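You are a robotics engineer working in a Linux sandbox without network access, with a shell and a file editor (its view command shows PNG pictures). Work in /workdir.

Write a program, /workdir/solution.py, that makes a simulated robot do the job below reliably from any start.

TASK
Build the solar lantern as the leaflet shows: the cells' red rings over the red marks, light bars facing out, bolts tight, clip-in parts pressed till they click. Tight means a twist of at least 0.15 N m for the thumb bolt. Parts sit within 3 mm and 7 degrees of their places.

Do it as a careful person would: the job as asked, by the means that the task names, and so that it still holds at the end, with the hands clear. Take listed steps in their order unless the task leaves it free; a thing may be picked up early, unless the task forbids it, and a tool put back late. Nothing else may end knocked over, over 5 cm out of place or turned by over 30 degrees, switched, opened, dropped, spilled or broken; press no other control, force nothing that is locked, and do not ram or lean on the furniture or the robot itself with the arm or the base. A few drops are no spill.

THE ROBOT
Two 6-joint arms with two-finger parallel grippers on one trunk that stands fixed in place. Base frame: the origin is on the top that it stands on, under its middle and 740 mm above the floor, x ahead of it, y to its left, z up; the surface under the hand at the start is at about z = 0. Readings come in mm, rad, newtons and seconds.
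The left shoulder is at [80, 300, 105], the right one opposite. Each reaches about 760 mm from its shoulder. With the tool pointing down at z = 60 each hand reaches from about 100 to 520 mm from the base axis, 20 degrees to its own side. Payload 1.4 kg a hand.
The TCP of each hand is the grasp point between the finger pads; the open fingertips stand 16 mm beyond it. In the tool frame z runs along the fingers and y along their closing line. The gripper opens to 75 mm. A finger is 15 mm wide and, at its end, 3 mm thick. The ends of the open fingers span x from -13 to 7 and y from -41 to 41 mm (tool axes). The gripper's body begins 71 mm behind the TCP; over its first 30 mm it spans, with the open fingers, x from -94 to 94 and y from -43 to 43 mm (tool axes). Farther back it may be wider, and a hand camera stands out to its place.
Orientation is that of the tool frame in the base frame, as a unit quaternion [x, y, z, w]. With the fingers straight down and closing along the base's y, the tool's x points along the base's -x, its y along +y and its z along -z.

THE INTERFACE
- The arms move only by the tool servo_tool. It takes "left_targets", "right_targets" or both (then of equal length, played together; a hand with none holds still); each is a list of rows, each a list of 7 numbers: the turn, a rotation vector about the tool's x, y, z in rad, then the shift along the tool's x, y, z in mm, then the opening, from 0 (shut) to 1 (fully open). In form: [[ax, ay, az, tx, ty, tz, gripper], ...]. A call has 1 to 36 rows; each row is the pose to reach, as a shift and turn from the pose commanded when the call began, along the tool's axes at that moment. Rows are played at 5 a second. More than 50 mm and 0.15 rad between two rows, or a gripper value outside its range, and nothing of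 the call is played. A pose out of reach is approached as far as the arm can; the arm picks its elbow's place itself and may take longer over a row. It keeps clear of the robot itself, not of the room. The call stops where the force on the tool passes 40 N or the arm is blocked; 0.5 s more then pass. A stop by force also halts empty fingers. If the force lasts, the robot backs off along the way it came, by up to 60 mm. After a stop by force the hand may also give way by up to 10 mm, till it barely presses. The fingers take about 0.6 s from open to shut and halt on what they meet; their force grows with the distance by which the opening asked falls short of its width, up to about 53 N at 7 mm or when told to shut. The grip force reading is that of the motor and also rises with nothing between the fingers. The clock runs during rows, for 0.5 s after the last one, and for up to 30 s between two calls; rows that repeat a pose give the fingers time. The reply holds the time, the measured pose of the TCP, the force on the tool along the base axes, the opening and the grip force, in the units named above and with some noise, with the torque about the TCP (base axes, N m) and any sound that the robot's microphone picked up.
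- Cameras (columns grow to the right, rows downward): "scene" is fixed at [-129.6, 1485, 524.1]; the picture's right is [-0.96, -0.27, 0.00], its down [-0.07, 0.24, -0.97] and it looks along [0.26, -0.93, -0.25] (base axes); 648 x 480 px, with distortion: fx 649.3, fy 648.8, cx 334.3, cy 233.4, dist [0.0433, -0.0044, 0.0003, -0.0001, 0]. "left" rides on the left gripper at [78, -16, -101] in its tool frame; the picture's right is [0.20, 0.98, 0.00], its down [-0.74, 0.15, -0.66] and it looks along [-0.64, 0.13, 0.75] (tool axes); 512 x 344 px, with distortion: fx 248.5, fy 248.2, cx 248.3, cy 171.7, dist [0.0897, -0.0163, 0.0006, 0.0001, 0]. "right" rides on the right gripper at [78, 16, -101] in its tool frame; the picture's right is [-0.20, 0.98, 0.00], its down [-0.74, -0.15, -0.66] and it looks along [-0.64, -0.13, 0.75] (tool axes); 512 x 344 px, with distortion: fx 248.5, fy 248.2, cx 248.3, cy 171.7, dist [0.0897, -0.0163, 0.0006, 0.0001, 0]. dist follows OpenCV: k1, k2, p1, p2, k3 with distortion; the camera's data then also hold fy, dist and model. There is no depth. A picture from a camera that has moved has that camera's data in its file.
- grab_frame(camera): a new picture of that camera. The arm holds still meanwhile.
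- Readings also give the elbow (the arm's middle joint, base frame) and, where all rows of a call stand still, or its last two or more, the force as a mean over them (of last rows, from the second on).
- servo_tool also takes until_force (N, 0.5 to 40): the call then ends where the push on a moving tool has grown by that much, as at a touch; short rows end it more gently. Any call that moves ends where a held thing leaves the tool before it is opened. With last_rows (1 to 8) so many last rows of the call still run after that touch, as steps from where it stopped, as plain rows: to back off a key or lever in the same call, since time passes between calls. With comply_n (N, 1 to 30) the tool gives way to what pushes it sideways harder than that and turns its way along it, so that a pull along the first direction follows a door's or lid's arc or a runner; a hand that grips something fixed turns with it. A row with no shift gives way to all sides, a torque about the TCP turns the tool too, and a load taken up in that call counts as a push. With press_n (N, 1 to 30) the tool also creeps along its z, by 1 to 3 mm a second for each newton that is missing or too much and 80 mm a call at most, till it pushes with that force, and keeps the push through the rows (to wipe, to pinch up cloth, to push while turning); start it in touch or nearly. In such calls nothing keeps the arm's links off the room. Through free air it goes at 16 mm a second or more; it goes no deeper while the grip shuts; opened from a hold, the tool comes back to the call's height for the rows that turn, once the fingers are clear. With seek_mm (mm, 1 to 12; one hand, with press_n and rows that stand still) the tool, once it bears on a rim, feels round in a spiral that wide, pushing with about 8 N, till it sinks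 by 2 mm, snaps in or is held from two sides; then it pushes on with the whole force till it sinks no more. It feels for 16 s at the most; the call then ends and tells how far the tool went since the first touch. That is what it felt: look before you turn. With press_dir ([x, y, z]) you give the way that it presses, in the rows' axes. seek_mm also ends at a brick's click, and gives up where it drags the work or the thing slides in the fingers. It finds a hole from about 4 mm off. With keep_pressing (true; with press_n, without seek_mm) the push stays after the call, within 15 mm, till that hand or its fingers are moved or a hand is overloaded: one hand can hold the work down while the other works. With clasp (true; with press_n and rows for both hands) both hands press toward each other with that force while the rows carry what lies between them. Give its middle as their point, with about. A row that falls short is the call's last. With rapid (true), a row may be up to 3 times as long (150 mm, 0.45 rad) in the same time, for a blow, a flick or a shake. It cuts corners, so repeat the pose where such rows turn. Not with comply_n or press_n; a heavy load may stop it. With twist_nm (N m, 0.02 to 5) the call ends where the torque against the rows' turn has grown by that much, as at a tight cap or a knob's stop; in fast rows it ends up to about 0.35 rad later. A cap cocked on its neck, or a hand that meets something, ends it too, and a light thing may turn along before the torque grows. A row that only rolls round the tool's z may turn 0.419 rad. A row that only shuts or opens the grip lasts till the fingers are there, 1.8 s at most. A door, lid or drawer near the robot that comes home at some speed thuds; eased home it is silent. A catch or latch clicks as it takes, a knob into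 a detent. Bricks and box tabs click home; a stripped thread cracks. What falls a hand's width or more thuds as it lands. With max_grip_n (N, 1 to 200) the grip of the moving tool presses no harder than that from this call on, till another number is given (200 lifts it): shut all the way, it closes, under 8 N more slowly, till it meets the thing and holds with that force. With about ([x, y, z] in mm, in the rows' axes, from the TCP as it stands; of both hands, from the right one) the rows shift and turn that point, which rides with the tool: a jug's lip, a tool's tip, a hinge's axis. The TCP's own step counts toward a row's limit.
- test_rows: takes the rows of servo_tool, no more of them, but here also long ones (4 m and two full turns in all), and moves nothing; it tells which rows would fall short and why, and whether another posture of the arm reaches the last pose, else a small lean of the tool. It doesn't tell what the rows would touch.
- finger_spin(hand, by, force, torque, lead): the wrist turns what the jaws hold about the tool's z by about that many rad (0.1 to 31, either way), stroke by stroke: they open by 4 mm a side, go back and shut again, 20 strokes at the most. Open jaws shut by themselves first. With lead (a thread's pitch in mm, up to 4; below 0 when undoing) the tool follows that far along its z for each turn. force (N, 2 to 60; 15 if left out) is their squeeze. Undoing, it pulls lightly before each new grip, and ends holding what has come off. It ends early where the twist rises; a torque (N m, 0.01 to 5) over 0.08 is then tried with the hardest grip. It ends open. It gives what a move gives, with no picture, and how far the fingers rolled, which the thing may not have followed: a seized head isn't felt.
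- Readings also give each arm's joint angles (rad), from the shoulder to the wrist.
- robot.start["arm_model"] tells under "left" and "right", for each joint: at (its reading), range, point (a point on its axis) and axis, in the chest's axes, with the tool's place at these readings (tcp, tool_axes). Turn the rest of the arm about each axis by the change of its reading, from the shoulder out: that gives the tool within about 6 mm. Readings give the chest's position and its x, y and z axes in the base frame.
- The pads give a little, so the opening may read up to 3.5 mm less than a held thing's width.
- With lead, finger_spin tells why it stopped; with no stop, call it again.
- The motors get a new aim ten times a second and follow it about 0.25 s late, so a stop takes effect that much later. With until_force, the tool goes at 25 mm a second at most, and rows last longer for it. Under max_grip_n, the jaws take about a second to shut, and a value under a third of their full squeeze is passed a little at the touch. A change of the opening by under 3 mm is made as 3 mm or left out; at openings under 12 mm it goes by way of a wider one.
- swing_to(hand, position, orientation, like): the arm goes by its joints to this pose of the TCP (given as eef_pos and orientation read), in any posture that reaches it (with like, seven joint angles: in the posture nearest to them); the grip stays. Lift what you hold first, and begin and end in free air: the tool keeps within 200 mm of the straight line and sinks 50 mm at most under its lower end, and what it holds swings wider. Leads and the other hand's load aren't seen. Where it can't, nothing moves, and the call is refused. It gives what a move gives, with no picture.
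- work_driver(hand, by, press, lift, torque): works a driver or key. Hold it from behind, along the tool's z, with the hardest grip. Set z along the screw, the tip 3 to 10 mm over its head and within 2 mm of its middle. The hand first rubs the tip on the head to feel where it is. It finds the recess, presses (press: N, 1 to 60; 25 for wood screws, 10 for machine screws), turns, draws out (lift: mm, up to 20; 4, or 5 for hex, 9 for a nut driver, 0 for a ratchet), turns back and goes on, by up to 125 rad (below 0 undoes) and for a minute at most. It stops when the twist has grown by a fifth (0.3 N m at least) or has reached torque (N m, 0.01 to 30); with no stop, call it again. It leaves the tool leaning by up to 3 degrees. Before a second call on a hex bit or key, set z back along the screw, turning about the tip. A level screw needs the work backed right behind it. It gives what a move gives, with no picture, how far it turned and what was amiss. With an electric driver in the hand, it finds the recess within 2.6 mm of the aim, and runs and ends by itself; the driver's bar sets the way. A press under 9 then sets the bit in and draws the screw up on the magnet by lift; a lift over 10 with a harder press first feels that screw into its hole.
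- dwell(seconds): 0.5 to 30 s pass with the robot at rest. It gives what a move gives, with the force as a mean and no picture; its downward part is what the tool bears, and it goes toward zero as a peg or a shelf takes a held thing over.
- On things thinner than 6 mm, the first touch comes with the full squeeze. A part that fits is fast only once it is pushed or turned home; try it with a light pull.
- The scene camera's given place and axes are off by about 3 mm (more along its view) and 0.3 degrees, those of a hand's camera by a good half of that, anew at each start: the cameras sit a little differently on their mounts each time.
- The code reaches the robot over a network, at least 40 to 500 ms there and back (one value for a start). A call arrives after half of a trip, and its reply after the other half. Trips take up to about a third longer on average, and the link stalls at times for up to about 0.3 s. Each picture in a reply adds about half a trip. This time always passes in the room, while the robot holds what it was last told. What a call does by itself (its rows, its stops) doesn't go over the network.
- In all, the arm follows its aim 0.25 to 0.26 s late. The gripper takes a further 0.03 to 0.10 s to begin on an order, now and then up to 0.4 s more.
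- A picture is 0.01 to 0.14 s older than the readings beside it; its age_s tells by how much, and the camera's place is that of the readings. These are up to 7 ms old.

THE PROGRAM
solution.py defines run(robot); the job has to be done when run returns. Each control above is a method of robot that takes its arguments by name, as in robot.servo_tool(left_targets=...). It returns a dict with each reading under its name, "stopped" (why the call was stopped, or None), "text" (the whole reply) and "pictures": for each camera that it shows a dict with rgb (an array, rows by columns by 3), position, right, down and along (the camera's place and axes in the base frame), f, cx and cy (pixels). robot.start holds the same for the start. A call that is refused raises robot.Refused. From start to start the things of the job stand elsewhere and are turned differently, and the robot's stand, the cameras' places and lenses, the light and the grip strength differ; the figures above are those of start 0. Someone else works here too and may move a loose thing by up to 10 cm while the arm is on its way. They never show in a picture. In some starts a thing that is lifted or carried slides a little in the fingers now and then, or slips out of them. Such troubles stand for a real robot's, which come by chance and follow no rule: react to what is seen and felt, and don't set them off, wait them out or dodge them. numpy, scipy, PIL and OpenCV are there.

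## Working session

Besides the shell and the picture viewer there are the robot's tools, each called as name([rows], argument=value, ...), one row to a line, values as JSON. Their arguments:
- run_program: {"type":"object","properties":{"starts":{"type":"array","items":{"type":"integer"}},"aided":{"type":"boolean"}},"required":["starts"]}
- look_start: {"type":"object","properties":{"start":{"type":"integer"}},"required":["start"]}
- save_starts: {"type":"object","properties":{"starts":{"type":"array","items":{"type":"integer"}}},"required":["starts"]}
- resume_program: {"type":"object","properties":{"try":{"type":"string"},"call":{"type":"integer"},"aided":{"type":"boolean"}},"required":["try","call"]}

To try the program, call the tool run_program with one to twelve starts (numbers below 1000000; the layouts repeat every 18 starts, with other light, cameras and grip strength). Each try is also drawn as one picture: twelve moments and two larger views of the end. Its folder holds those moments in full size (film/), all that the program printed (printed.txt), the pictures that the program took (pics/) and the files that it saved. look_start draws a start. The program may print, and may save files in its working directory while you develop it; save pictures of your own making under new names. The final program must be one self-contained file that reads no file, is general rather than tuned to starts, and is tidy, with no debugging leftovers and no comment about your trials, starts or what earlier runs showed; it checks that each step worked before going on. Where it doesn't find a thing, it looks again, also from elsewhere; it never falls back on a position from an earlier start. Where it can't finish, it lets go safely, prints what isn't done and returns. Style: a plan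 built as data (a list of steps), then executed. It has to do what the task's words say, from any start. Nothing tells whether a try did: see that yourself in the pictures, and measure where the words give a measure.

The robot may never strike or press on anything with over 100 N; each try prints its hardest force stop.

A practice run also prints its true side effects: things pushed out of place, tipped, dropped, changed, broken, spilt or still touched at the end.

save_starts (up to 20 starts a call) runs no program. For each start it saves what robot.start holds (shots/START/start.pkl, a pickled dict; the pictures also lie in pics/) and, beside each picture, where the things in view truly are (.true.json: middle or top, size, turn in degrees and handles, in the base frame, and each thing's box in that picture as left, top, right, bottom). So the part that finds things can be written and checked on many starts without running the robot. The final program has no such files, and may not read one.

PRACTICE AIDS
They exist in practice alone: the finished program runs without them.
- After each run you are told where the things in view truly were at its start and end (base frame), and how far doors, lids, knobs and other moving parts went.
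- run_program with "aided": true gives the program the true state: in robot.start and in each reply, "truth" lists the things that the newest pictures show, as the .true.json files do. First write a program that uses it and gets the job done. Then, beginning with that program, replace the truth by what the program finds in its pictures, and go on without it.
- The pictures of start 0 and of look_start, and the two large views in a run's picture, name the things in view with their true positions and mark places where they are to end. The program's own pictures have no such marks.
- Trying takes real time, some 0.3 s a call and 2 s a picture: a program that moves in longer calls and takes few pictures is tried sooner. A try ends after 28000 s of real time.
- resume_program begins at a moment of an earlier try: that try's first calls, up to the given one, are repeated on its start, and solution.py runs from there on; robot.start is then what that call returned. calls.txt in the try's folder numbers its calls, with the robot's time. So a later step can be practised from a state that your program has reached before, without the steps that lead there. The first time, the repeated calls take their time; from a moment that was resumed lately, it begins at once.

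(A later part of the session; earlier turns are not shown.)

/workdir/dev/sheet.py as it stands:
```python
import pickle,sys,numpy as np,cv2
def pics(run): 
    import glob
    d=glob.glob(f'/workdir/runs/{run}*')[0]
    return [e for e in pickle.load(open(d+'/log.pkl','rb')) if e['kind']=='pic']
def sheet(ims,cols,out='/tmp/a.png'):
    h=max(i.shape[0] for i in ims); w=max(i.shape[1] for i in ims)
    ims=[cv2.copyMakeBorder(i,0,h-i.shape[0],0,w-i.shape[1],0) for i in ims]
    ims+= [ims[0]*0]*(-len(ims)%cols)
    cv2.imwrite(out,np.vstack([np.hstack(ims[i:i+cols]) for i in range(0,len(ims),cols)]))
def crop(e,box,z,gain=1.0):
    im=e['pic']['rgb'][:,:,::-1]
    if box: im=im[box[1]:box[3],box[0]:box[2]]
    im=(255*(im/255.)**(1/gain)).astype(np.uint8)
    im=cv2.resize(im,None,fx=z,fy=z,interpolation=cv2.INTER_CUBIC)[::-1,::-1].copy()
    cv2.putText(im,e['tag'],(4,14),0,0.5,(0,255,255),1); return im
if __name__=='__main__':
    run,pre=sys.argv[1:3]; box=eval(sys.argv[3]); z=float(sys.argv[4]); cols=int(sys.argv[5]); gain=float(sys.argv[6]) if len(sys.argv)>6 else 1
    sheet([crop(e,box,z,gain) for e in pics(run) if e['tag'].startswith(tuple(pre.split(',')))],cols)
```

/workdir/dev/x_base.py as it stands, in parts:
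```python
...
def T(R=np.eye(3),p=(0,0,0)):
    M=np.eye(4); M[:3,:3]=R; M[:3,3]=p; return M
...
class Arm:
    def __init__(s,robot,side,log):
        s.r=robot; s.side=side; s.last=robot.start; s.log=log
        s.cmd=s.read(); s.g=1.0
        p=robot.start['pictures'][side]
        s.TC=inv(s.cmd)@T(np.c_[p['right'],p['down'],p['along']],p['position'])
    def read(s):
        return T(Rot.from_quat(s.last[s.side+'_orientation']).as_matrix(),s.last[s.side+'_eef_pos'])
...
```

View /tmp/a.png

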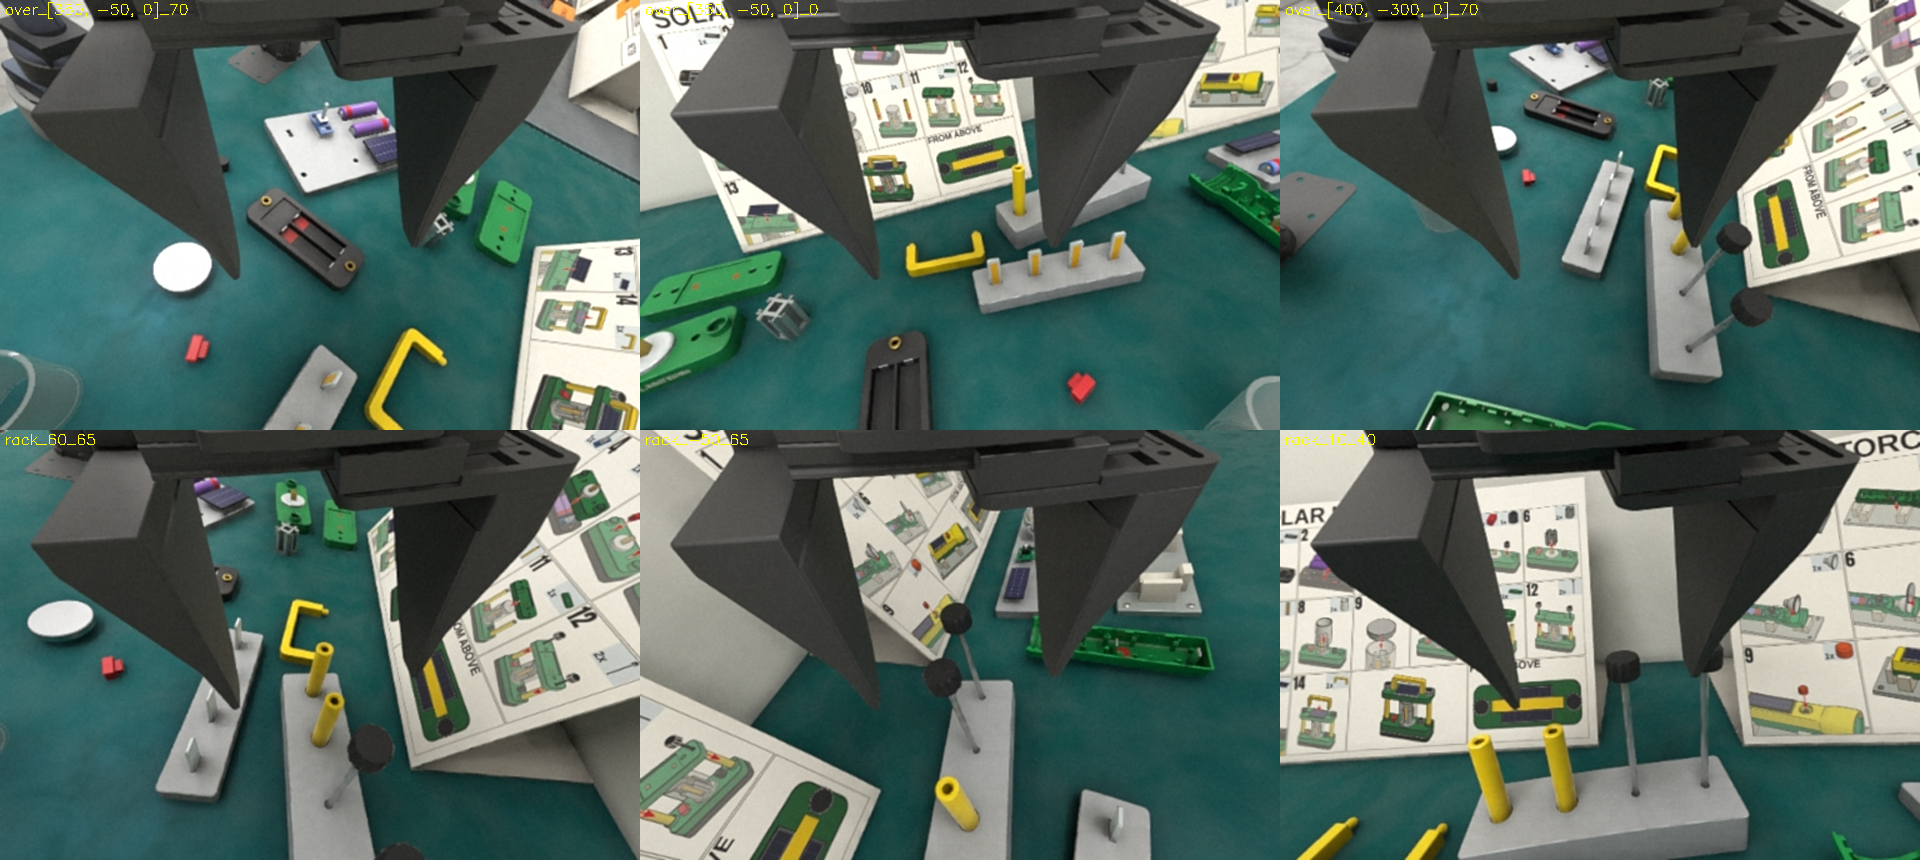

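View /tmp/b.png

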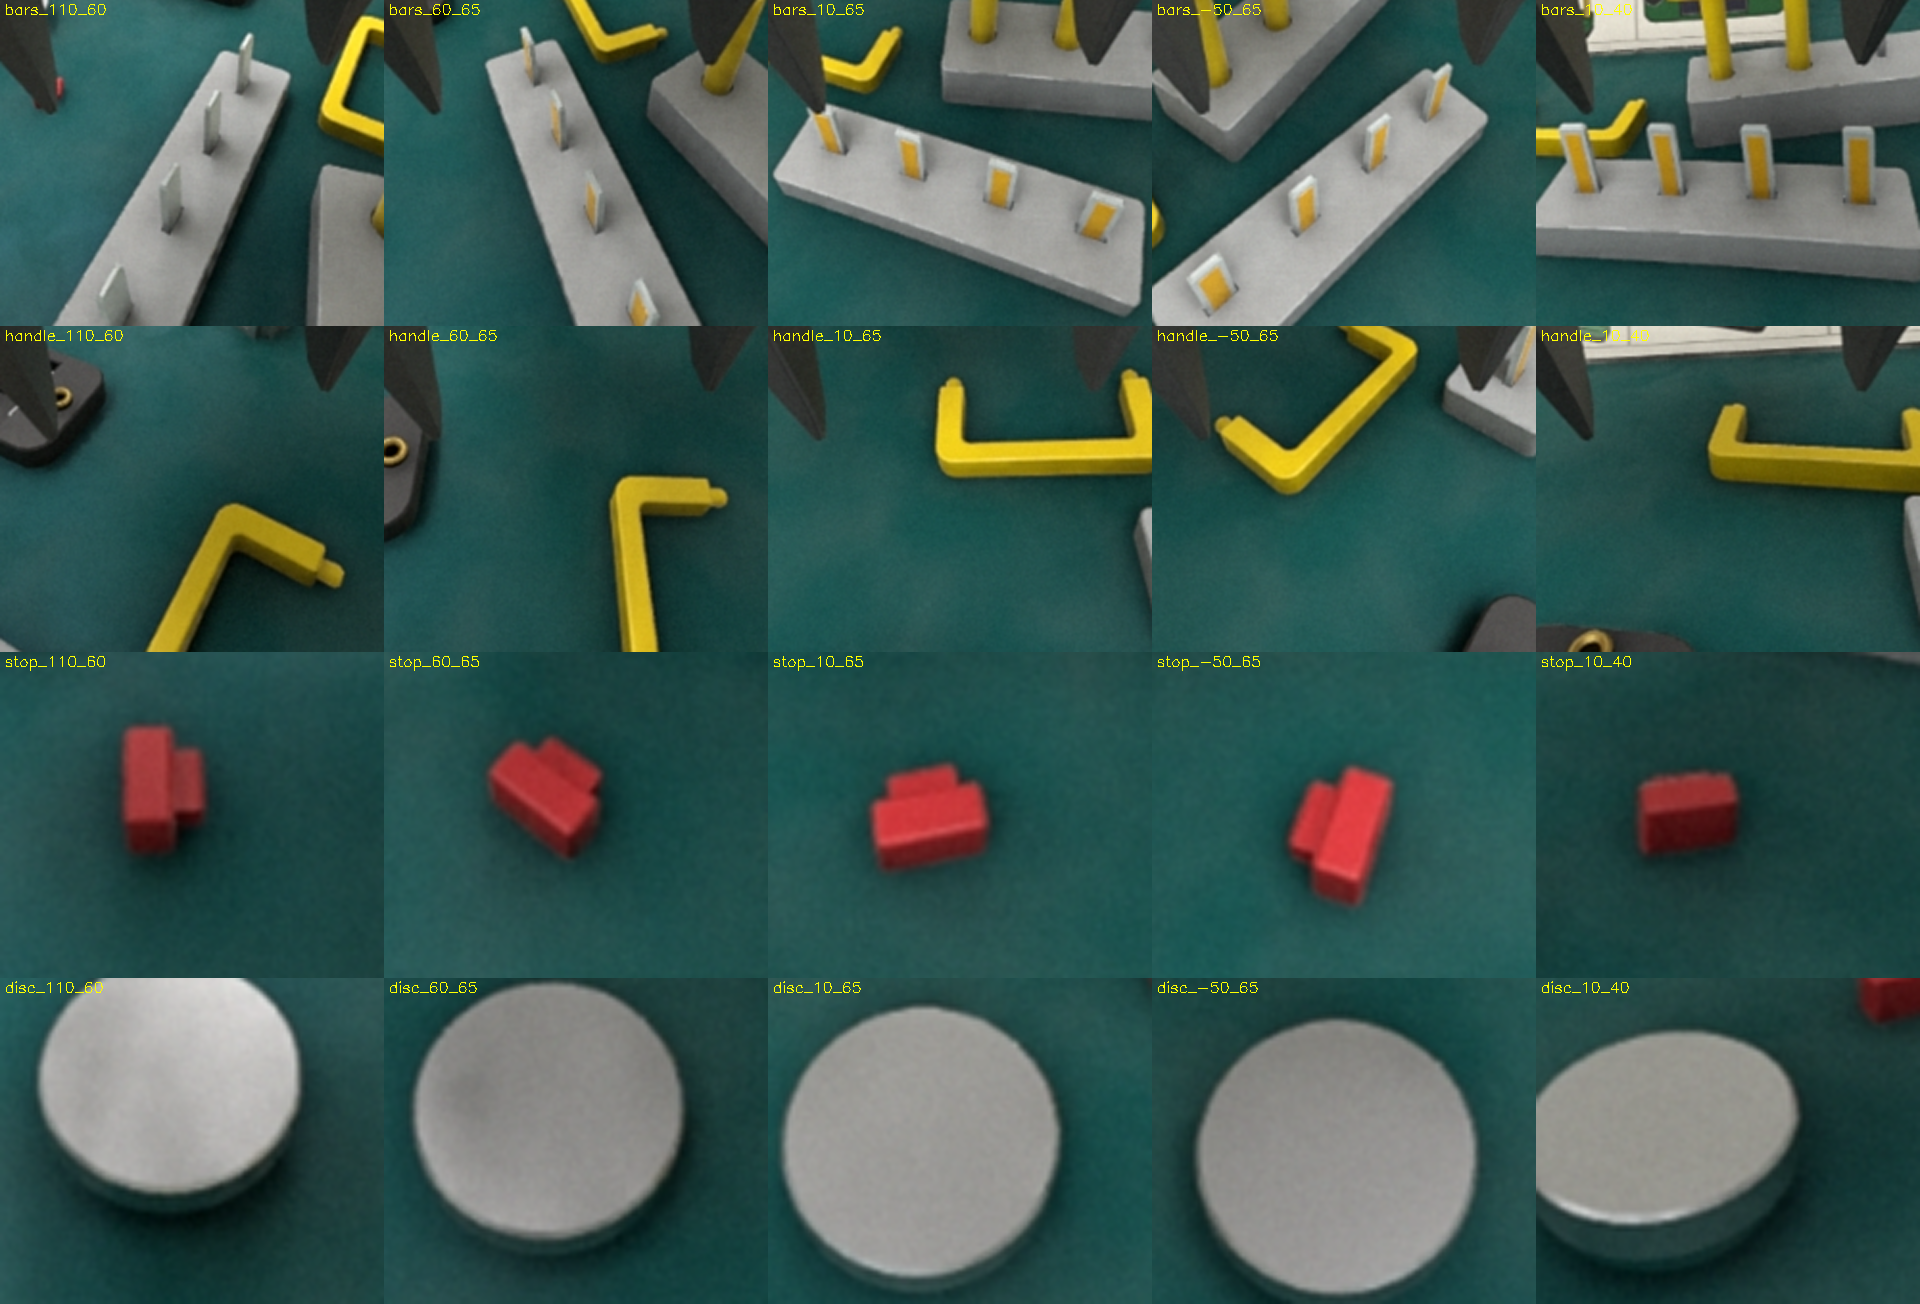

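```bash
cd /workdir
mkdir -p src; cat > src/10_geom.py <<'E'
import itertools

import cv2
import numpy as np
from scipy.ndimage import gaussian_filter1d
from scipy.spatial import ConvexHull
from scipy.spatial.transform import Rotation

# ---------------------------------------------------------------- geometry
# Lengths are in mm. Poses are 4 x 4 matrices. Twists are (shift, turn in rad).

DEG = np.pi / 180
EX, EY, EZ = np.eye(3)


def turn(vector):
    return cv2.Rodrigues(np.asarray(vector, float))[0]


def turn_of(rotation):
    return Rotation.from_matrix(rotation).as_rotvec()


def pose(rotation=None, at=(0, 0, 0)):
    out = np.eye(4)
    if rotation is not None:
        out[:3, :3] = rotation
    out[:3, 3] = at
    return out


def shift(x=0.0, y=0.0, z=0.0):
    return pose(at=(x, y, z))


def rot_x(degrees):
    return pose(turn(EX * degrees * DEG))


def rot_y(degrees):
    return pose(turn(EY * degrees * DEG))


def rot_z(degrees):
    return pose(turn(EZ * degrees * DEG))


def inv(m):
    return pose(m[:3, :3].T, -m[:3, :3].T @ m[:3, 3])


def apply(m, points):
    return np.asarray(points, float) @ m[:3, :3].T + m[:3, 3]


def step_of(twist):
    return pose(turn(twist[3:]), twist[:3])


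def twist_of(m):
    return np.r_[m[:3, 3], turn_of(m[:3, :3])]


def adjoint(m):
    """Maps a twist in the frame m to the frame that m is given in."""
    out = np.zeros((6, 6))
    out[:3, :3] = out[3:, 3:] = m[:3, :3]
    out[:3, 3:] = np.cross(m[:3, 3], m[:3, :3].T).T
    return out


def blend(a, b, share):
    step = turn_of(a[:3, :3].T @ b[:3, :3]) * share
    return pose(a[:3, :3] @ turn(step), a[:3, 3] + share * (b[:3, 3] - a[:3, 3]))


def norm(vectors):
    return np.linalg.norm(vectors, axis=-1)


def unit(vectors):
    return vectors / np.maximum(norm(vectors), 1e-9)[..., None]


def yaw_of(m):
    return np.arctan2(m[1, 0], m[0, 0]) / DEG


def wrap(degrees):
    return (degrees + 180) % 360 - 180


E
cat > src/20_solids.py <<'E'
# ---------------------------------------------------------------- solids

COLOURS = {
    'table': (40, 105, 100), 'finger': (58, 58, 58), 'black': (62, 58, 58), 'dark': (18, 18, 18),
    'green': (65, 165, 85), 'white': (225, 225, 225), 'brass': (190, 160, 85), 'red': (205, 55, 55),
    'purple': (165, 105, 210), 'blue': (45, 105, 200), 'steel': (185, 187, 182), 'yellow': (215, 190, 35),
    'grey': (170, 170, 170), 'tray': (215, 215, 215), 'navy': (62, 58, 92), 'copper': (215, 120, 60),
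    'amber': (215, 165, 50), 'glass': (140, 170, 168),
}
SHINY = {'steel': (0.3, 0.6, 0.58), 'glass': (0.55, 0.8, 0.78)}


class Prism:
    """A box with rounded upright edges; with the full radius it is a cylinder. Holes are prisms too."""

    def __init__(self, paint, length, width, z0, z1, radius=0.0, x=0.0, y=0.0, frame=None, holes=(), light=1.0):
        self.half = np.array([length / 2, width / 2, (z1 - z0) / 2])
        self.radius = radius
        self.frame = (np.eye(4) if frame is None else frame) @ shift(x, y, (z0 + z1) / 2)
        self.back = inv(self.frame)
        self.holes = list(holes)
        self.colour = np.array(COLOURS[paint]) * light
        self.side_light = np.array(SHINY.get(paint, (0.56, 0.58, 0.58)))

    def span(self, origin, rays):
        """Where each ray enters and leaves."""
        o, d = apply(self.back, origin), rays @ self.back[:3, :3].T
        d = np.where(np.abs(d) < 1e-9, 1e-9, d)

        def slab(axis, half):
            middle, reach = -o[axis] / d[:, axis], half / np.abs(d[:, axis])
            return middle - reach, middle + reach

        def box(hx, hy):
            (a, b), (c, e) = slab(0, hx), slab(1, hy)
            near, far = np.maximum(a, c), np.minimum(b, e)
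            return np.where(near < far, near, np.inf), np.where(near < far, far, -np.inf)

        def disc(cx, cy):
            a = d[:, 0] ** 2 + d[:, 1] ** 2
            middle = -((o[0] - cx) * d[:, 0] + (o[1] - cy) * d[:, 1]) / a
            square = middle ** 2 - ((o[0] - cx) ** 2 + (o[1] - cy) ** 2 - self.radius ** 2) / a
            reach = np.where(square > 0, np.sqrt(np.abs(square)), -np.inf)
            return middle - reach, middle + reach

        (hx, hy, hz), r = self.half, self.radius
        if r == 0:
            pieces = [box(hx, hy)]
        elif max(hx, hy) - r < 1e-6:
            pieces = [disc(0, 0)]
        else:
            pieces = [box(hx, hy - r), box(hx - r, hy)]
            pieces += [disc(a * (hx - r), b * (hy - r)) for a in (-1, 1) for b in (-1, 1)]
        near, far = slab(2, hz)
        return (np.maximum(near, np.min([p[0] for p in pieces], 0)),
                np.minimum(far, np.max([p[1] for p in pieces], 0)))

    def distance(self, points):
        over = np.abs(apply(self.back, points)) - self.half + (self.radius, self.radius, 0)
        flat = norm(np.maximum(over[:, :2], 0)) + np.minimum(over[:, :2].max(1), 0) - self.radius
        both = np.c_[flat, over[:, 2]]
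        return norm(np.maximum(both, 0)) + np.minimum(both.max(1), 0)

    def normal(self, points):
        local = apply(self.back, points)
        over = np.abs(local) - self.half + (self.radius, self.radius, 0)
        side = np.maximum(over[:, :2], 0) if self.radius else over[:, :2] >= over[:, 1::-1]
        out = np.c_[unit(side * 1.0), np.zeros(len(local))]
        out[over[:, 2] > -1e-4] = EZ
        return (out * np.sign(local)) @ self.frame[:3, :3].T

    def edge_marks(self, eye, pitch):
        """Points on the rims and upright outlines: corner shares (3), rounding normal (2), tangent (3), edge."""
        (hx, hy, hz), r = self.half, self.radius
        eye = apply(self.back, eye)
        lines = []

        def spread(length):
            count = max(1, int(length / pitch))
            return (np.arange(count) + 0.5) / count * 2 - 1

        def add(*columns):
            lines.append(np.column_stack(np.broadcast_arrays(*columns, len(lines))))

        for end in (-1, 1):
            for side in (-1, 1):
                if hx - r > 0.5:
                    add(spread(2 * (hx - r)) * (1 - 0.5 / hx), side, end, 0, side, 1, 0, 0)
                if hy - r > 0.5:
                    add(side, spread(2 * (hy - r)) * (1 - 0.5 / hy), end, side, 0, 0, 1, 0)
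        for a, b in itertools.product((-1, 1), repeat=2):
            if r == 0:
                add(a, b, spread(2 * hz), 0, 0, 0, 0, 1)
                continue
            angle = (spread(r * np.pi / 2) + 1) * np.pi / 4
            nx, ny = a * np.cos(angle), b * np.sin(angle)
            for end in (-1, 1):
                add(a, b, end, nx, ny, -ny, nx, 0)
            toward = eye[:2] - (a * (hx - r), b * (hy - r))
            for way in (-1, 1):
                angle = np.arctan2(toward[1], toward[0]) + way * np.arccos(min(1.0, r / max(norm(toward), 1e-6)))
                if np.cos(angle) * a >= 0 and np.sin(angle) * b >= 0:
                    add(a, b, spread(2 * hz), np.cos(angle), np.sin(angle), 0, 0, 1)
        return np.vstack(lines)

    def points_at(self, marks):
        local = marks[:, :3] * (self.half - (self.radius, self.radius, 0))
        local[:, :2] += marks[:, 3:5] * self.radius
        return apply(self.frame, local)

    def corners(self):
        signs = np.array(list(itertools.product((-1, 1), repeat=3)))
        return apply(self.frame, signs * self.half)


def rod(paint, diameter, z0, z1, **more):
    return Prism(paint, diameter, diameter, z0, z1, diameter / 2, **more)


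class Hull:
    """A convex solid through given points; it only hides what lies behind it."""

    holes = ()

    def __init__(self, paint, points):
        self.points = np.array(points, float)
        self.planes = np.unique(np.round(ConvexHull(self.points).equations, 6), axis=0)
        self.colour = np.array(COLOURS[paint], float)
        self.side_light = np.full(3, 0.8)

    def span(self, origin, rays):
        slope = rays @ self.planes[:, :3].T
        cross = -(self.planes[:, :3] @ origin + self.planes[:, 3]) / np.where(np.abs(slope) < 1e-9, 1e-9, slope)
        return np.where(slope < 0, cross, -np.inf).max(1), np.where(slope >= 0, cross, np.inf).min(1)

    def distance(self, points):
        return (points @ self.planes[:, :3].T + self.planes[:, 3]).max(1)

    def normal(self, points):
        return self.planes[(points @ self.planes[:, :3].T + self.planes[:, 3]).argmax(1), :3]

    def corners(self):
        return self.points


class Shape:
    """A rigid union of solids."""

    def __init__(self, *solids):
        self.solids = solids
        self.pieces = [piece for solid in solids for piece in (solid, *solid.holes)]
        corners = np.vstack([solid.corners() for solid in solids])
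        self.low, self.high = corners.min(0), corners.max(0)
        self.middle = (self.low + self.high) / 2
        self.box = Prism('dark', *(self.high - self.low)[:2], self.low[2], self.high[2], 0, *self.middle[:2])
        self.reach = norm(self.high - self.middle)

    def cast(self, origin, rays):
        """Depth, piece and normal of the first hit of each ray."""
        depth, piece = np.full(len(rays), np.inf), np.full(len(rays), -1)
        near, far = self.box.span(origin, rays)
        inside = np.flatnonzero((near < far) & (far > 0))
        for solid in self.solids if len(inside) else ():
            near, far = solid.span(origin, rays[inside])
            met = (near < far) & (near > 0) & (near < depth[inside])
            if not met.any():
                continue
            rows, near, far = inside[met], near[met], far[met]
            first = self.pieces.index(solid)
            which = np.full(len(rows), first)
            gaps = [hole.span(origin, rays[rows]) for hole in solid.holes]
            for number, (start, end) in 2 * list(enumerate(gaps)):
                through = (start <= near + 1e-3) & (end > near)
                near, which = np.where(through, end, near), np.where(through, first + 1 + number, which)
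            hit = (near < far - 1e-3) & (near < depth[rows])
            depth[rows[hit]], piece[rows[hit]] = near[hit], which[hit]
        normal = np.zeros((len(rays), 3))
        for number in np.unique(piece[piece >= 0]):
            rows = piece == number
            face = self.pieces[number].normal(origin + rays[rows] * depth[rows, None])
            normal[rows] = -face * np.sign((face * rays[rows]).sum(1))[:, None]
        return depth, piece, normal

    def distance(self, points):
        return np.min([solid.distance(points) for solid in self.solids], 0)


def trace(scene, origin, rays):
    """Depth, colour and owner (-1: the bench) that rays meet in a list of (shape, pose)."""
    depth = np.where(rays[:, 2] < -1e-3, -origin[2] / np.minimum(rays[:, 2], -1e-3), 3000.0)
    colour = np.tile(np.array(COLOURS['table'], float), (len(rays), 1))
    owner = np.full(len(rays), -1)
    for number, (shape, place) in enumerate(scene):
        toward = apply(place, shape.middle) - origin
        rows = np.flatnonzero(toward @ toward - np.maximum(rays @ toward, 0) ** 2 < shape.reach ** 2)
        if not len(rows):
            continue
        found, piece, normal = shape.cast(apply(inv(place), origin), rays[rows] @ place[:3, :3])
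        hit = np.isfinite(found) & ((found < depth[rows]) | (owner[rows] < 0))
        rows, piece = rows[hit], piece[hit]
        up = np.clip(normal[hit] @ place[2, :3], -0.4, 1)[:, None]
        base = np.array([p.colour for p in shape.pieces])[piece]
        side = np.array([p.side_light for p in shape.pieces])[piece]
        depth[rows], colour[rows], owner[rows] = found[hit], base * (side + (1 - side) * up), number
    return depth, colour, owner


E
cat > src/30_vision.py <<'E'
# ---------------------------------------------------------------- pictures and edges

TAP = 0.5
TAPS = np.arange(-4, 4.01, TAP)
BLUR = 0.8


class Picture:
    def __init__(self, data):
        self.rgb = np.asarray(data['rgb'], np.float32)
        self.size = np.array(self.rgb.shape[1::-1])
        self.focal = np.array([data['f'], data.get('fy', data['f'])])
        self.centre = np.array([data['cx'], data['cy']])
        self.dist = np.array(data.get('dist', np.zeros(5)), float)
        self.slopes = {}

    def project(self, points):
        """Pixels of points that are given in the camera's frame."""
        x, y = np.moveaxis(points[..., :2] / np.maximum(points[..., 2:], 1.0), -1, 0)
        k1, k2, p1, p2, _ = self.dist
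        square = np.minimum(x * x + y * y, 2.5)
        gain = 1 + square * (k1 + k2 * square)
        bent = (x * gain + 2 * p1 * x * y + p2 * (square + 2 * x * x),
                y * gain + 2 * p2 * x * y + p1 * (square + 2 * y * y))
        return np.stack(bent, -1) * self.focal + self.centre

    def rays(self, pixels):
        matrix = np.diag(np.r_[self.focal, 1.0])
        matrix[:2, 2] = self.centre
        flat = cv2.undistortPoints(np.asarray(pixels, float).reshape(-1, 1, 2), matrix, self.dist)[:, 0]
        return unit(np.c_[flat, np.ones(len(flat))])

    def shows(self, pixels, margin=0):
        return ((pixels > margin) & (pixels < self.size - 1 - margin)).all(-1)

    def slope(self, blur):
        """Colour gradients along x and y, scaled so that any clear edge has a length near 1."""
        if blur not in self.slopes:
            soft = cv2.GaussianBlur(self.rgb, (0, 0), blur)
            both = np.dstack([cv2.Sobel(soft, -1, 1, 0, scale=1 / 8), cv2.Sobel(soft, -1, 0, 1, scale=1 / 8)])
            power = (both ** 2).sum(2)
            level = np.sqrt(cv2.GaussianBlur(power, (0, 0), 1.5 * blur) + power)
            self.slopes[blur] = both / (0.7 * level + 6.0 / blur)[..., None]
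        return self.slopes[blur]


def lookup(image, pixels, way=cv2.INTER_LINEAR):
    return cv2.remap(image, pixels.astype(np.float32), None, way, borderMode=cv2.BORDER_REPLICATE)


class Outline:
    """The edges of one thing of a scene as a camera should see them, with the colours on their two sides."""

    def __init__(self, picture, camera, scene, number, spacing=2.5):
        shape, place = scene[number]
        self.picture, self.camera, self.scene = picture, camera, scene
        seen = inv(camera) @ place
        eye = inv(seen)[:3, 3]
        pitch = spacing * norm(eye - shape.middle) / picture.focal[0]
        marks = [piece.edge_marks(eye, pitch) for piece in shape.pieces]
        self.points = np.vstack([piece.points_at(m) for piece, m in zip(shape.pieces, marks)])
        tangents = np.vstack([m[:, 5:8] @ piece.frame[:3, :3].T for piece, m in zip(shape.pieces, marks)])
        self.edge = np.concatenate([100 * k + m[:, 8] for k, m in enumerate(marks)]).astype(int)
        self.marks = np.vstack(marks)
        ahead = apply(seen, self.points)
        self.range = norm(ahead)
        self.pixels = picture.project(ahead)
        along = picture.project(ahead + 0.1 * tangents @ seen[:3, :3].T) - self.pixels
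        self.normals = unit(along)[:, ::-1] * (1, -1)
        stretch = norm(along) * 10 * self.range / picture.focal[0]
        self.keep(picture.shows(self.pixels, 4) & (ahead[:, 2] > 20) & (stretch > 0.25))
        depth, colour, owner = self.across(np.array([-0.2, 0.2]))
        self.contrast = colour[:, 1] - colour[:, 0]
        gap = np.where(owner == number, np.abs(depth - self.range[:, None]), np.inf).min(1)
        self.keep((gap < self.range / 110) & (depth.min(1) > self.range - self.range / 110)
                  & (norm(self.contrast) > 14))

    def keep(self, rows):
        for name in ('points', 'edge', 'marks', 'range', 'pixels', 'normals', 'contrast', 'kernel', 'zero'):
            if hasattr(self, name):
                setattr(self, name, getattr(self, name)[rows])

    def __len__(self):
        return len(self.points)

    def across(self, offsets):
        pixels = self.pixels[:, None] + offsets[:, None] * self.normals[:, None]
        rays = self.picture.rays(pixels) @ self.camera[:3, :3].T if len(self) else np.zeros((0, 3))
        depth, colour, owner = trace(self.scene, self.camera[:3, 3], rays)
        size = pixels.shape[:2]
        return depth.reshape(size), colour.reshape(*size, 3), owner.reshape(size)

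    def agreement(self, pixels, blur):
        """How well each edge point fits the picture if it lies at pixels (trials x points x 2)."""
        wanted = (self.normals[:, :, None] * unit(self.contrast)[:, None]).reshape(-1, 6).astype(np.float32)
        spots = np.clip(np.rint(pixels).astype(int), 0, self.picture.size - 1)
        return np.einsum('tpk,pk->tp', self.picture.slope(blur)[spots[..., 1], spots[..., 0]], wanted)

    def prepare(self):
        """Draws the expected colour profile across each edge point; its slope is the filter that finds it."""
        colour = self.across(np.arange(-4.125, 4.2, TAP / 2))[1]
        colour = (colour[:, ::2] + colour[:, 1::2]) / 2
        slope = gaussian_filter1d(colour, BLUR / TAP, axis=1, order=1, mode='nearest')
        self.kernel = (slope * np.exp(-0.5 * (TAPS / 1.2) ** 2)[:, None])[:, 4:-4]
        own = self.respond(slope)
        best = own[:, 1:-1].argmax(1) + 1
        self.zero = peak_at(own, best) * TAP - 2
        self.kernel = self.kernel / np.maximum(own.max(1), 1e-6)[:, None, None]
        self.keep((np.abs(self.zero) < 0.7) & (np.sqrt(np.maximum(own.max(1), 0)) > 4))
        return self

    def respond(self, slope):
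        windows = np.lib.stride_tricks.sliding_window_view(slope, self.kernel.shape[1], axis=1)
        return np.einsum('psck,pkc->ps', windows, self.kernel)

    def measure(self, pixels, reach):
        """Offset along the normal of the edge nearest to each pixel, and its strength (1: as expected)."""
        offsets = np.arange(-reach - 3, reach + 3.01, TAP)
        line = pixels[:, None] + offsets[:, None] * self.normals[:, None]
        along = (self.normals[:, ::-1] * (1, -1))[:, None]
        profile = sum(lookup(self.picture.rgb, line + k * along, cv2.INTER_CUBIC) for k in (-0.9, 0, 0.9)) / 3
        response = self.respond(np.gradient(profile, axis=1))
        places = offsets[4:-4]
        inner = response[:, 1:-1]
        crest = (inner >= response[:, :-2]) & (inner >= response[:, 2:]) & (inner > 0)
        merit = crest * np.minimum(inner, 1.0) * np.exp(-0.5 * (places[1:-1] / (0.7 * reach)) ** 2)
        best = merit.argmax(1) + 1
        strength = response[np.arange(len(best)), best] * (merit.max(1) > 0)
        return places[0] + peak_at(response, best) * TAP - self.zero, strength

    def jacobian(self, seen):
        """Pixels of the points, and their motion along the normals for a twist of the thing in its own frame."""
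        ahead = apply(seen, self.points)
        pixels = self.picture.project(ahead)
        moved = self.picture.project(ahead[:, None] + 0.01 * seen[:3, :3].T) - pixels[:, None]
        pull = np.einsum('pak,pk->pa', moved, self.normals) * 100
        return pixels, np.c_[pull, np.cross(self.points, pull)]

    def weights(self, strength):
        """Points of one edge share their bias, so a long edge counts for less than its number of points."""
        _, group, count = np.unique(self.edge, return_inverse=True, return_counts=True)
        noise = 0.12 + 9.0 / np.maximum(norm(self.contrast) * np.minimum(strength, 1.5), 1.0)
        return (strength > 0.2) / (noise ** 2 + 0.02 * count[group])


def peak_at(curves, index):
    rows = np.arange(len(curves))
    before, at, after = (curves[rows, index + k] for k in (-1, 0, 1))
    return index + np.clip(0.5 * (before - after) / np.minimum(before - 2 * at + after, -1e-9), -1, 1)


E
cat > dev/tools.py <<'E'
import glob,pickle,sys,time,json
for f in sorted(glob.glob('/workdir/src/[1-3]*.py')): exec(compile(open(f).read(),f,'exec'))
np.set_printoptions(precision=2,suppress=True,linewidth=170)
sys.path.insert(0,'/workdir/dev')
from sheet import pics,sheet
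def campose(p): 
    R=np.c_[p['right'],p['down'],p['along']]; u,_,v=np.linalg.svd(R); return pose(u@v,p['position'])
def draw(pic,cam,scene,nums=None,z=3,box=None,gain=1.2,tag='',res=False):
    O=[Outline(pic,cam,scene,k,2.0) for k in (nums if nums is not None else range(len(scene)))]
    allp=np.vstack([o.pixels for o in O])
    if box is None:
        box=(0,0,*pic.size) if not len(allp) else np.r_[np.maximum(allp.min(0)-10,0),np.minimum(allp.max(0)+10,pic.size)].astype(int)
    if z>50: z=min(z/(box[2]-box[0]),0.75*z/(box[3]-box[1]))
    im=(255*(pic.rgb[box[1]:box[3],box[0]:box[2],::-1]/255)**(1/gain)).astype(np.uint8)
    im=cv2.resize(im,None,fx=z,fy=z,interpolation=cv2.INTER_CUBIC)
    for o in O:
        for p in o.pixels:
            q=(p-box[:2]+0.5)*z-0.5
            cv2.circle(im,tuple(int(v) for v in np.rint(q*16)),12,(255,0,255),-1,cv2.LINE_AA,4)
    im=im[::-1,::-1].copy(); cv2.putText(im,tag,(4,14),0,0.5,(0,255,255),1); return im
def render(pic,cam,scene):
    u=np.stack(np.meshgrid(np.arange(pic.size[0]),np.arange(pic.size[1])),-1).reshape(-1,2)
    d,c,o=trace(scene,cam[:3,3],pic.rays(u)@cam[:3,:3].T)
    return c.reshape(pic.size[1],pic.size[0],3)[:,:,::-1].clip(0,255).astype(np.uint8)
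def coarse(pic,cam,scene,k,R=40,blur=2.0):
    "turn the camera so that thing k fits best"
    o=Outline(pic,cam,scene,k,4.0); c=o.pixels.mean(0); best=None
    g=np.stack(np.meshgrid(*[np.arange(-R,R+1,2)]*2),-1).reshape(-1,1,2)
    for a in (-6,-3,0,3,6):
        p=(o.pixels-c)@turn([0,0,a*DEG])[:2,:2].T+c
        s=o.agreement(p+g,blur).mean(1); i=s.argmax()
        if best is None or s[i]>best[0]: best=(s[i],p+g[i])
    Rm=Rotation.align_vectors(pic.rays(o.pixels),pic.rays(best[1]))[0].as_matrix()
    return cam@pose(Rm),best[0]
def refine(pic,cam,scene,ks,sig=(6,6,6,.05,.05,.05),reaches=(6,4,3,2,2)):
    cam0=cam
    for reach in reaches:
        O=[(k,Outline(pic,cam,scene,k).prepare()) for k in ks]; O=[(k,o) for k,o in O if len(o)>5]
        M=[]
        for k,o in O:
            off,st=o.measure(o.pixels,reach); M.append((o.pixels+off[:,None]*o.normals,o.weights(st)))
        for it in range(6):
            H=np.diag(1/np.array(sig)**2); b=H@twist_of(inv(cam)@cam0); rs=[]
            for (k,o),(tgt,w) in zip(O,M):
                seen=inv(cam)@scene[k][1]; px,J=o.jacobian(seen); J=-J@adjoint(inv(seen))
                r=((tgt-px)*o.normals).sum(1); s=max(0.4,reach/(it+2)); ww=w/(1+(r/s)**2)**2
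                H+=(J.T*ww)@J; b+=J.T@(ww*r); rs.append(r[w>0])
            cam=cam@step_of(np.linalg.solve(H,b))
    rs=np.concatenate(rs)
    return cam,H,np.median(np.abs(rs)),(np.abs(rs)<0.7).sum()/sum(len(o) for k,o in O)
def ortho(pic,cam,place,z,xr,yr,s=8,gain=1.3,plane='xy'):
    X,Y=np.meshgrid(np.arange(xr[0],xr[1],1/s),np.arange(yr[1],yr[0],-1/s))
    P=np.stack({'xy':[X,Y,X*0+z],'xz':[X,X*0+z,Y],'yz':[X*0+z,X,Y]}[plane],-1)
    im=lookup(pic.rgb,pic.project(apply(inv(cam)@place,P)),cv2.INTER_CUBIC)[:,:,::-1]
    im=(255*(im.clip(0,255)/255)**(1/gain)).astype(np.uint8).copy()
    for x in range(int(np.ceil(xr[0]/10))*10,int(xr[1]),10):
        cv2.putText(im,str(x),(int((x-xr[0])*s)-8,12),0,0.4,(0,255,255),1)
        for y in range(int(np.ceil(yr[0]/10))*10,int(yr[1]),10):
            cv2.drawMarker(im,(int((x-xr[0])*s),int((yr[1]-y)*s)),(255,0,255),0,7)
            cv2.putText(im,str(y),(0,int((yr[1]-y)*s)+4),0,0.4,(0,255,255),1)
    return im
E
cat > /tmp/t1.py <<'E'
exec(open('/workdir/dev/tools.py').read())
deck=Shape(Prism('green',140,56,0,24,12),rod('white',43,24,28),Prism('brass',10,10,28,39),*[rod('green',20,24,31,x=s*60,holes=[rod('green',15,20,32,x=s*60,light=.6)]) for s in(-1,1)])
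roof=Shape(Prism('green',140,56,0,16,12))
foot=Shape(Prism('black',140,56,0,16,12),*[rod('brass',12,16,20,x=s*60,holes=[rod('dark',6,10,21,x=s*60)]) for s in(-1,1)])
scene=[(foot,shift(282,14)@rot_z(174)),(deck,shift(415,238)@rot_z(-84)),(roof,shift(501,213)@rot_z(-92))]
ims=[];out={}
for e in pics('004'):
    n=e['tag'].split('_')[0]
    if n not in('foot','deck','roof'): continue
    k=['foot','deck','roof'].index(n); pic=Picture(e['pic']); c0=campose(e['pic']); t=time.time()
    c,s=coarse(pic,c0,scene,k); c,H,med,fr=refine(pic,c,scene,[0] if k==0 else [1,2])
    d=twist_of(inv(e['read'])@c@inv(c0)@e['read'])
    print(e['tag'],round(s,2),round(med,2),round(fr,2),d[:3],d[3:]/DEG,round(time.time()-t,1)); out[e['tag']]=c
    ims.append(draw(pic,c,scene,[k],380))
sheet(ims,5); pickle.dump(out,open('/tmp/c004.pkl','wb'))
E
python3 /tmp/t1.py
```

```text
foot_-110_65 0.37 0.3 0.3 [-0.84  2.42 -8.7 ] [-8.94 -8.97 -0.1 ] 0.2
foot_-60_65 0.37 0.83 0.28 [ -4.96  -7.9  -10.43] [ 4.78 -5.84  0.14] 0.1
foot_-10_70 0.45 0.59 0.38 [  6.15 -10.98  -6.86] [ 2.22 -1.01  4.51] 0.1
foot_50_65 0.43 0.16 0.59 [  0.39 -19.66  -2.77] [ 4.97 -3.19  2.22] 0.1
foot_-30_45 0.38 0.72 0.37 [ -4.15 -14.03  -4.95] [ 0.74 -1.53  1.55] 0.1
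deck_-110_65 0.74 0.26 0.73 [-4.95  5.44 -7.09] [-2.96 -0.8   1.09] 0.2
deck_-60_65 0.67 0.56 0.56 [-6.81 -0.59 -3.72] [-1.94 -2.91  1.33] 0.2
deck_-10_70 0.53 0.7 0.46 [-3.03 -2.86 -2.62] [ 0.92 -3.17  1.01] 0.3
deck_50_65 0.53 0.54 0.53 [ 0.94 -2.49 -5.2 ] [ 2.76 -0.99  1.11] 0.3
deck_-30_45 0.64 0.68 0.48 [-5.82  0.67 -9.09] [-0.76 -2.88  0.89] 0.3
roof_-110_65 0.82 0.35 0.62 [-0.02  4.23 -3.69] [-2.93 -2.43  0.15] 0.2
roof_-60_65 0.62 0.31 0.64 [-4.46  1.4  -1.68] [-0.4  -2.89  1.53] 0.1
roof_-10_70 0.69 0.27 0.66 [ 0.96 -1.38 -4.17] [ 1.71 -2.05  2.36] 0.2
roof_50_65 0.65 0.52 0.61 [-0.96 -1.38 -4.05] [ 2.23 -0.08  0.81] 0.2
roof_-30_45 0.68 0.21 0.68 [-4.7  -0.05 -6.78] [-1.16 -2.9   1.38] 0.2
```

View /tmp/a.png

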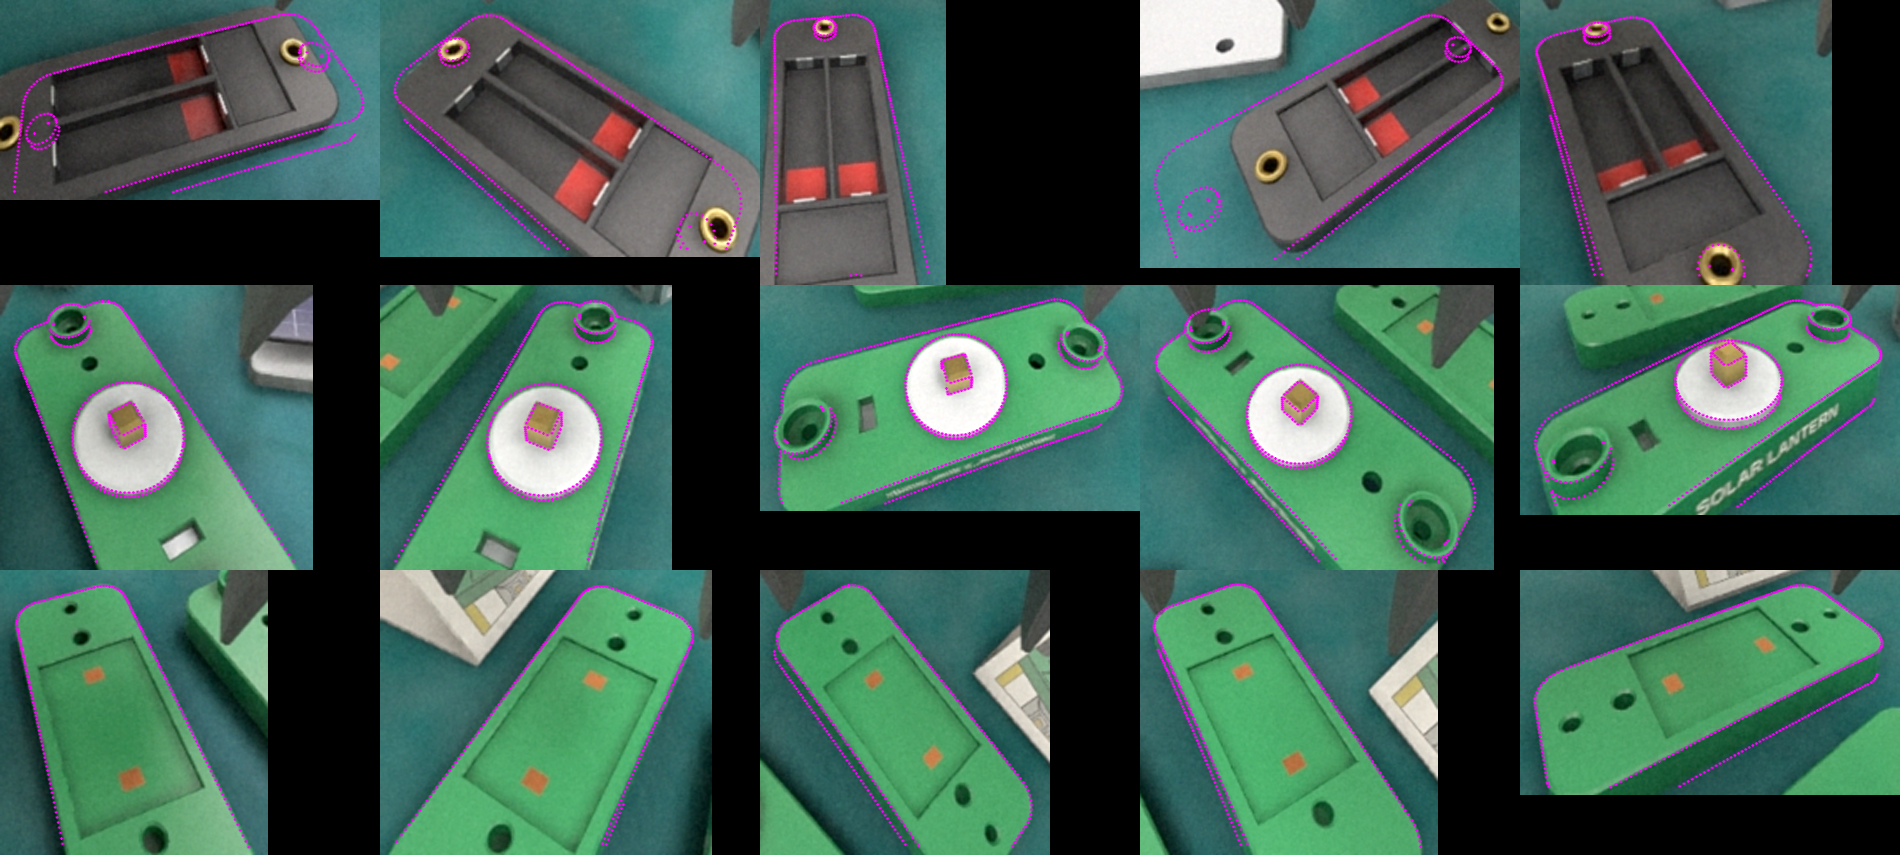

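```bash
cd /workdir; cat > /tmp/t2.py <<'E'
exec(open('/workdir/dev/tools.py').read())
C=pickle.load(open('/tmp/c004.pkl','rb')); P={e['tag']:Picture(e['pic']) for e in pics('004')}
ims=[ortho(P[t],C[t],shift(415,238)@rot_z(-84),24,(-75,75),(-32,32),6) for t in ('deck_-10_70','deck_50_65')]
ims+=[ortho(P[t],C[t],shift(501,213)@rot_z(-92),16,(-75,75),(-32,32),6) for t in ('roof_-10_70','roof_-110_65')]
ims+=[ortho(P[t],C[t],shift(282,14)@rot_z(174),16,(-75,75),(-32,32),6,1.8) for t in ('foot_-10_70','foot_-30_45')]
sheet(ims,2)
E
python3 /tmp/t2.py
```

```text
(no output)
```

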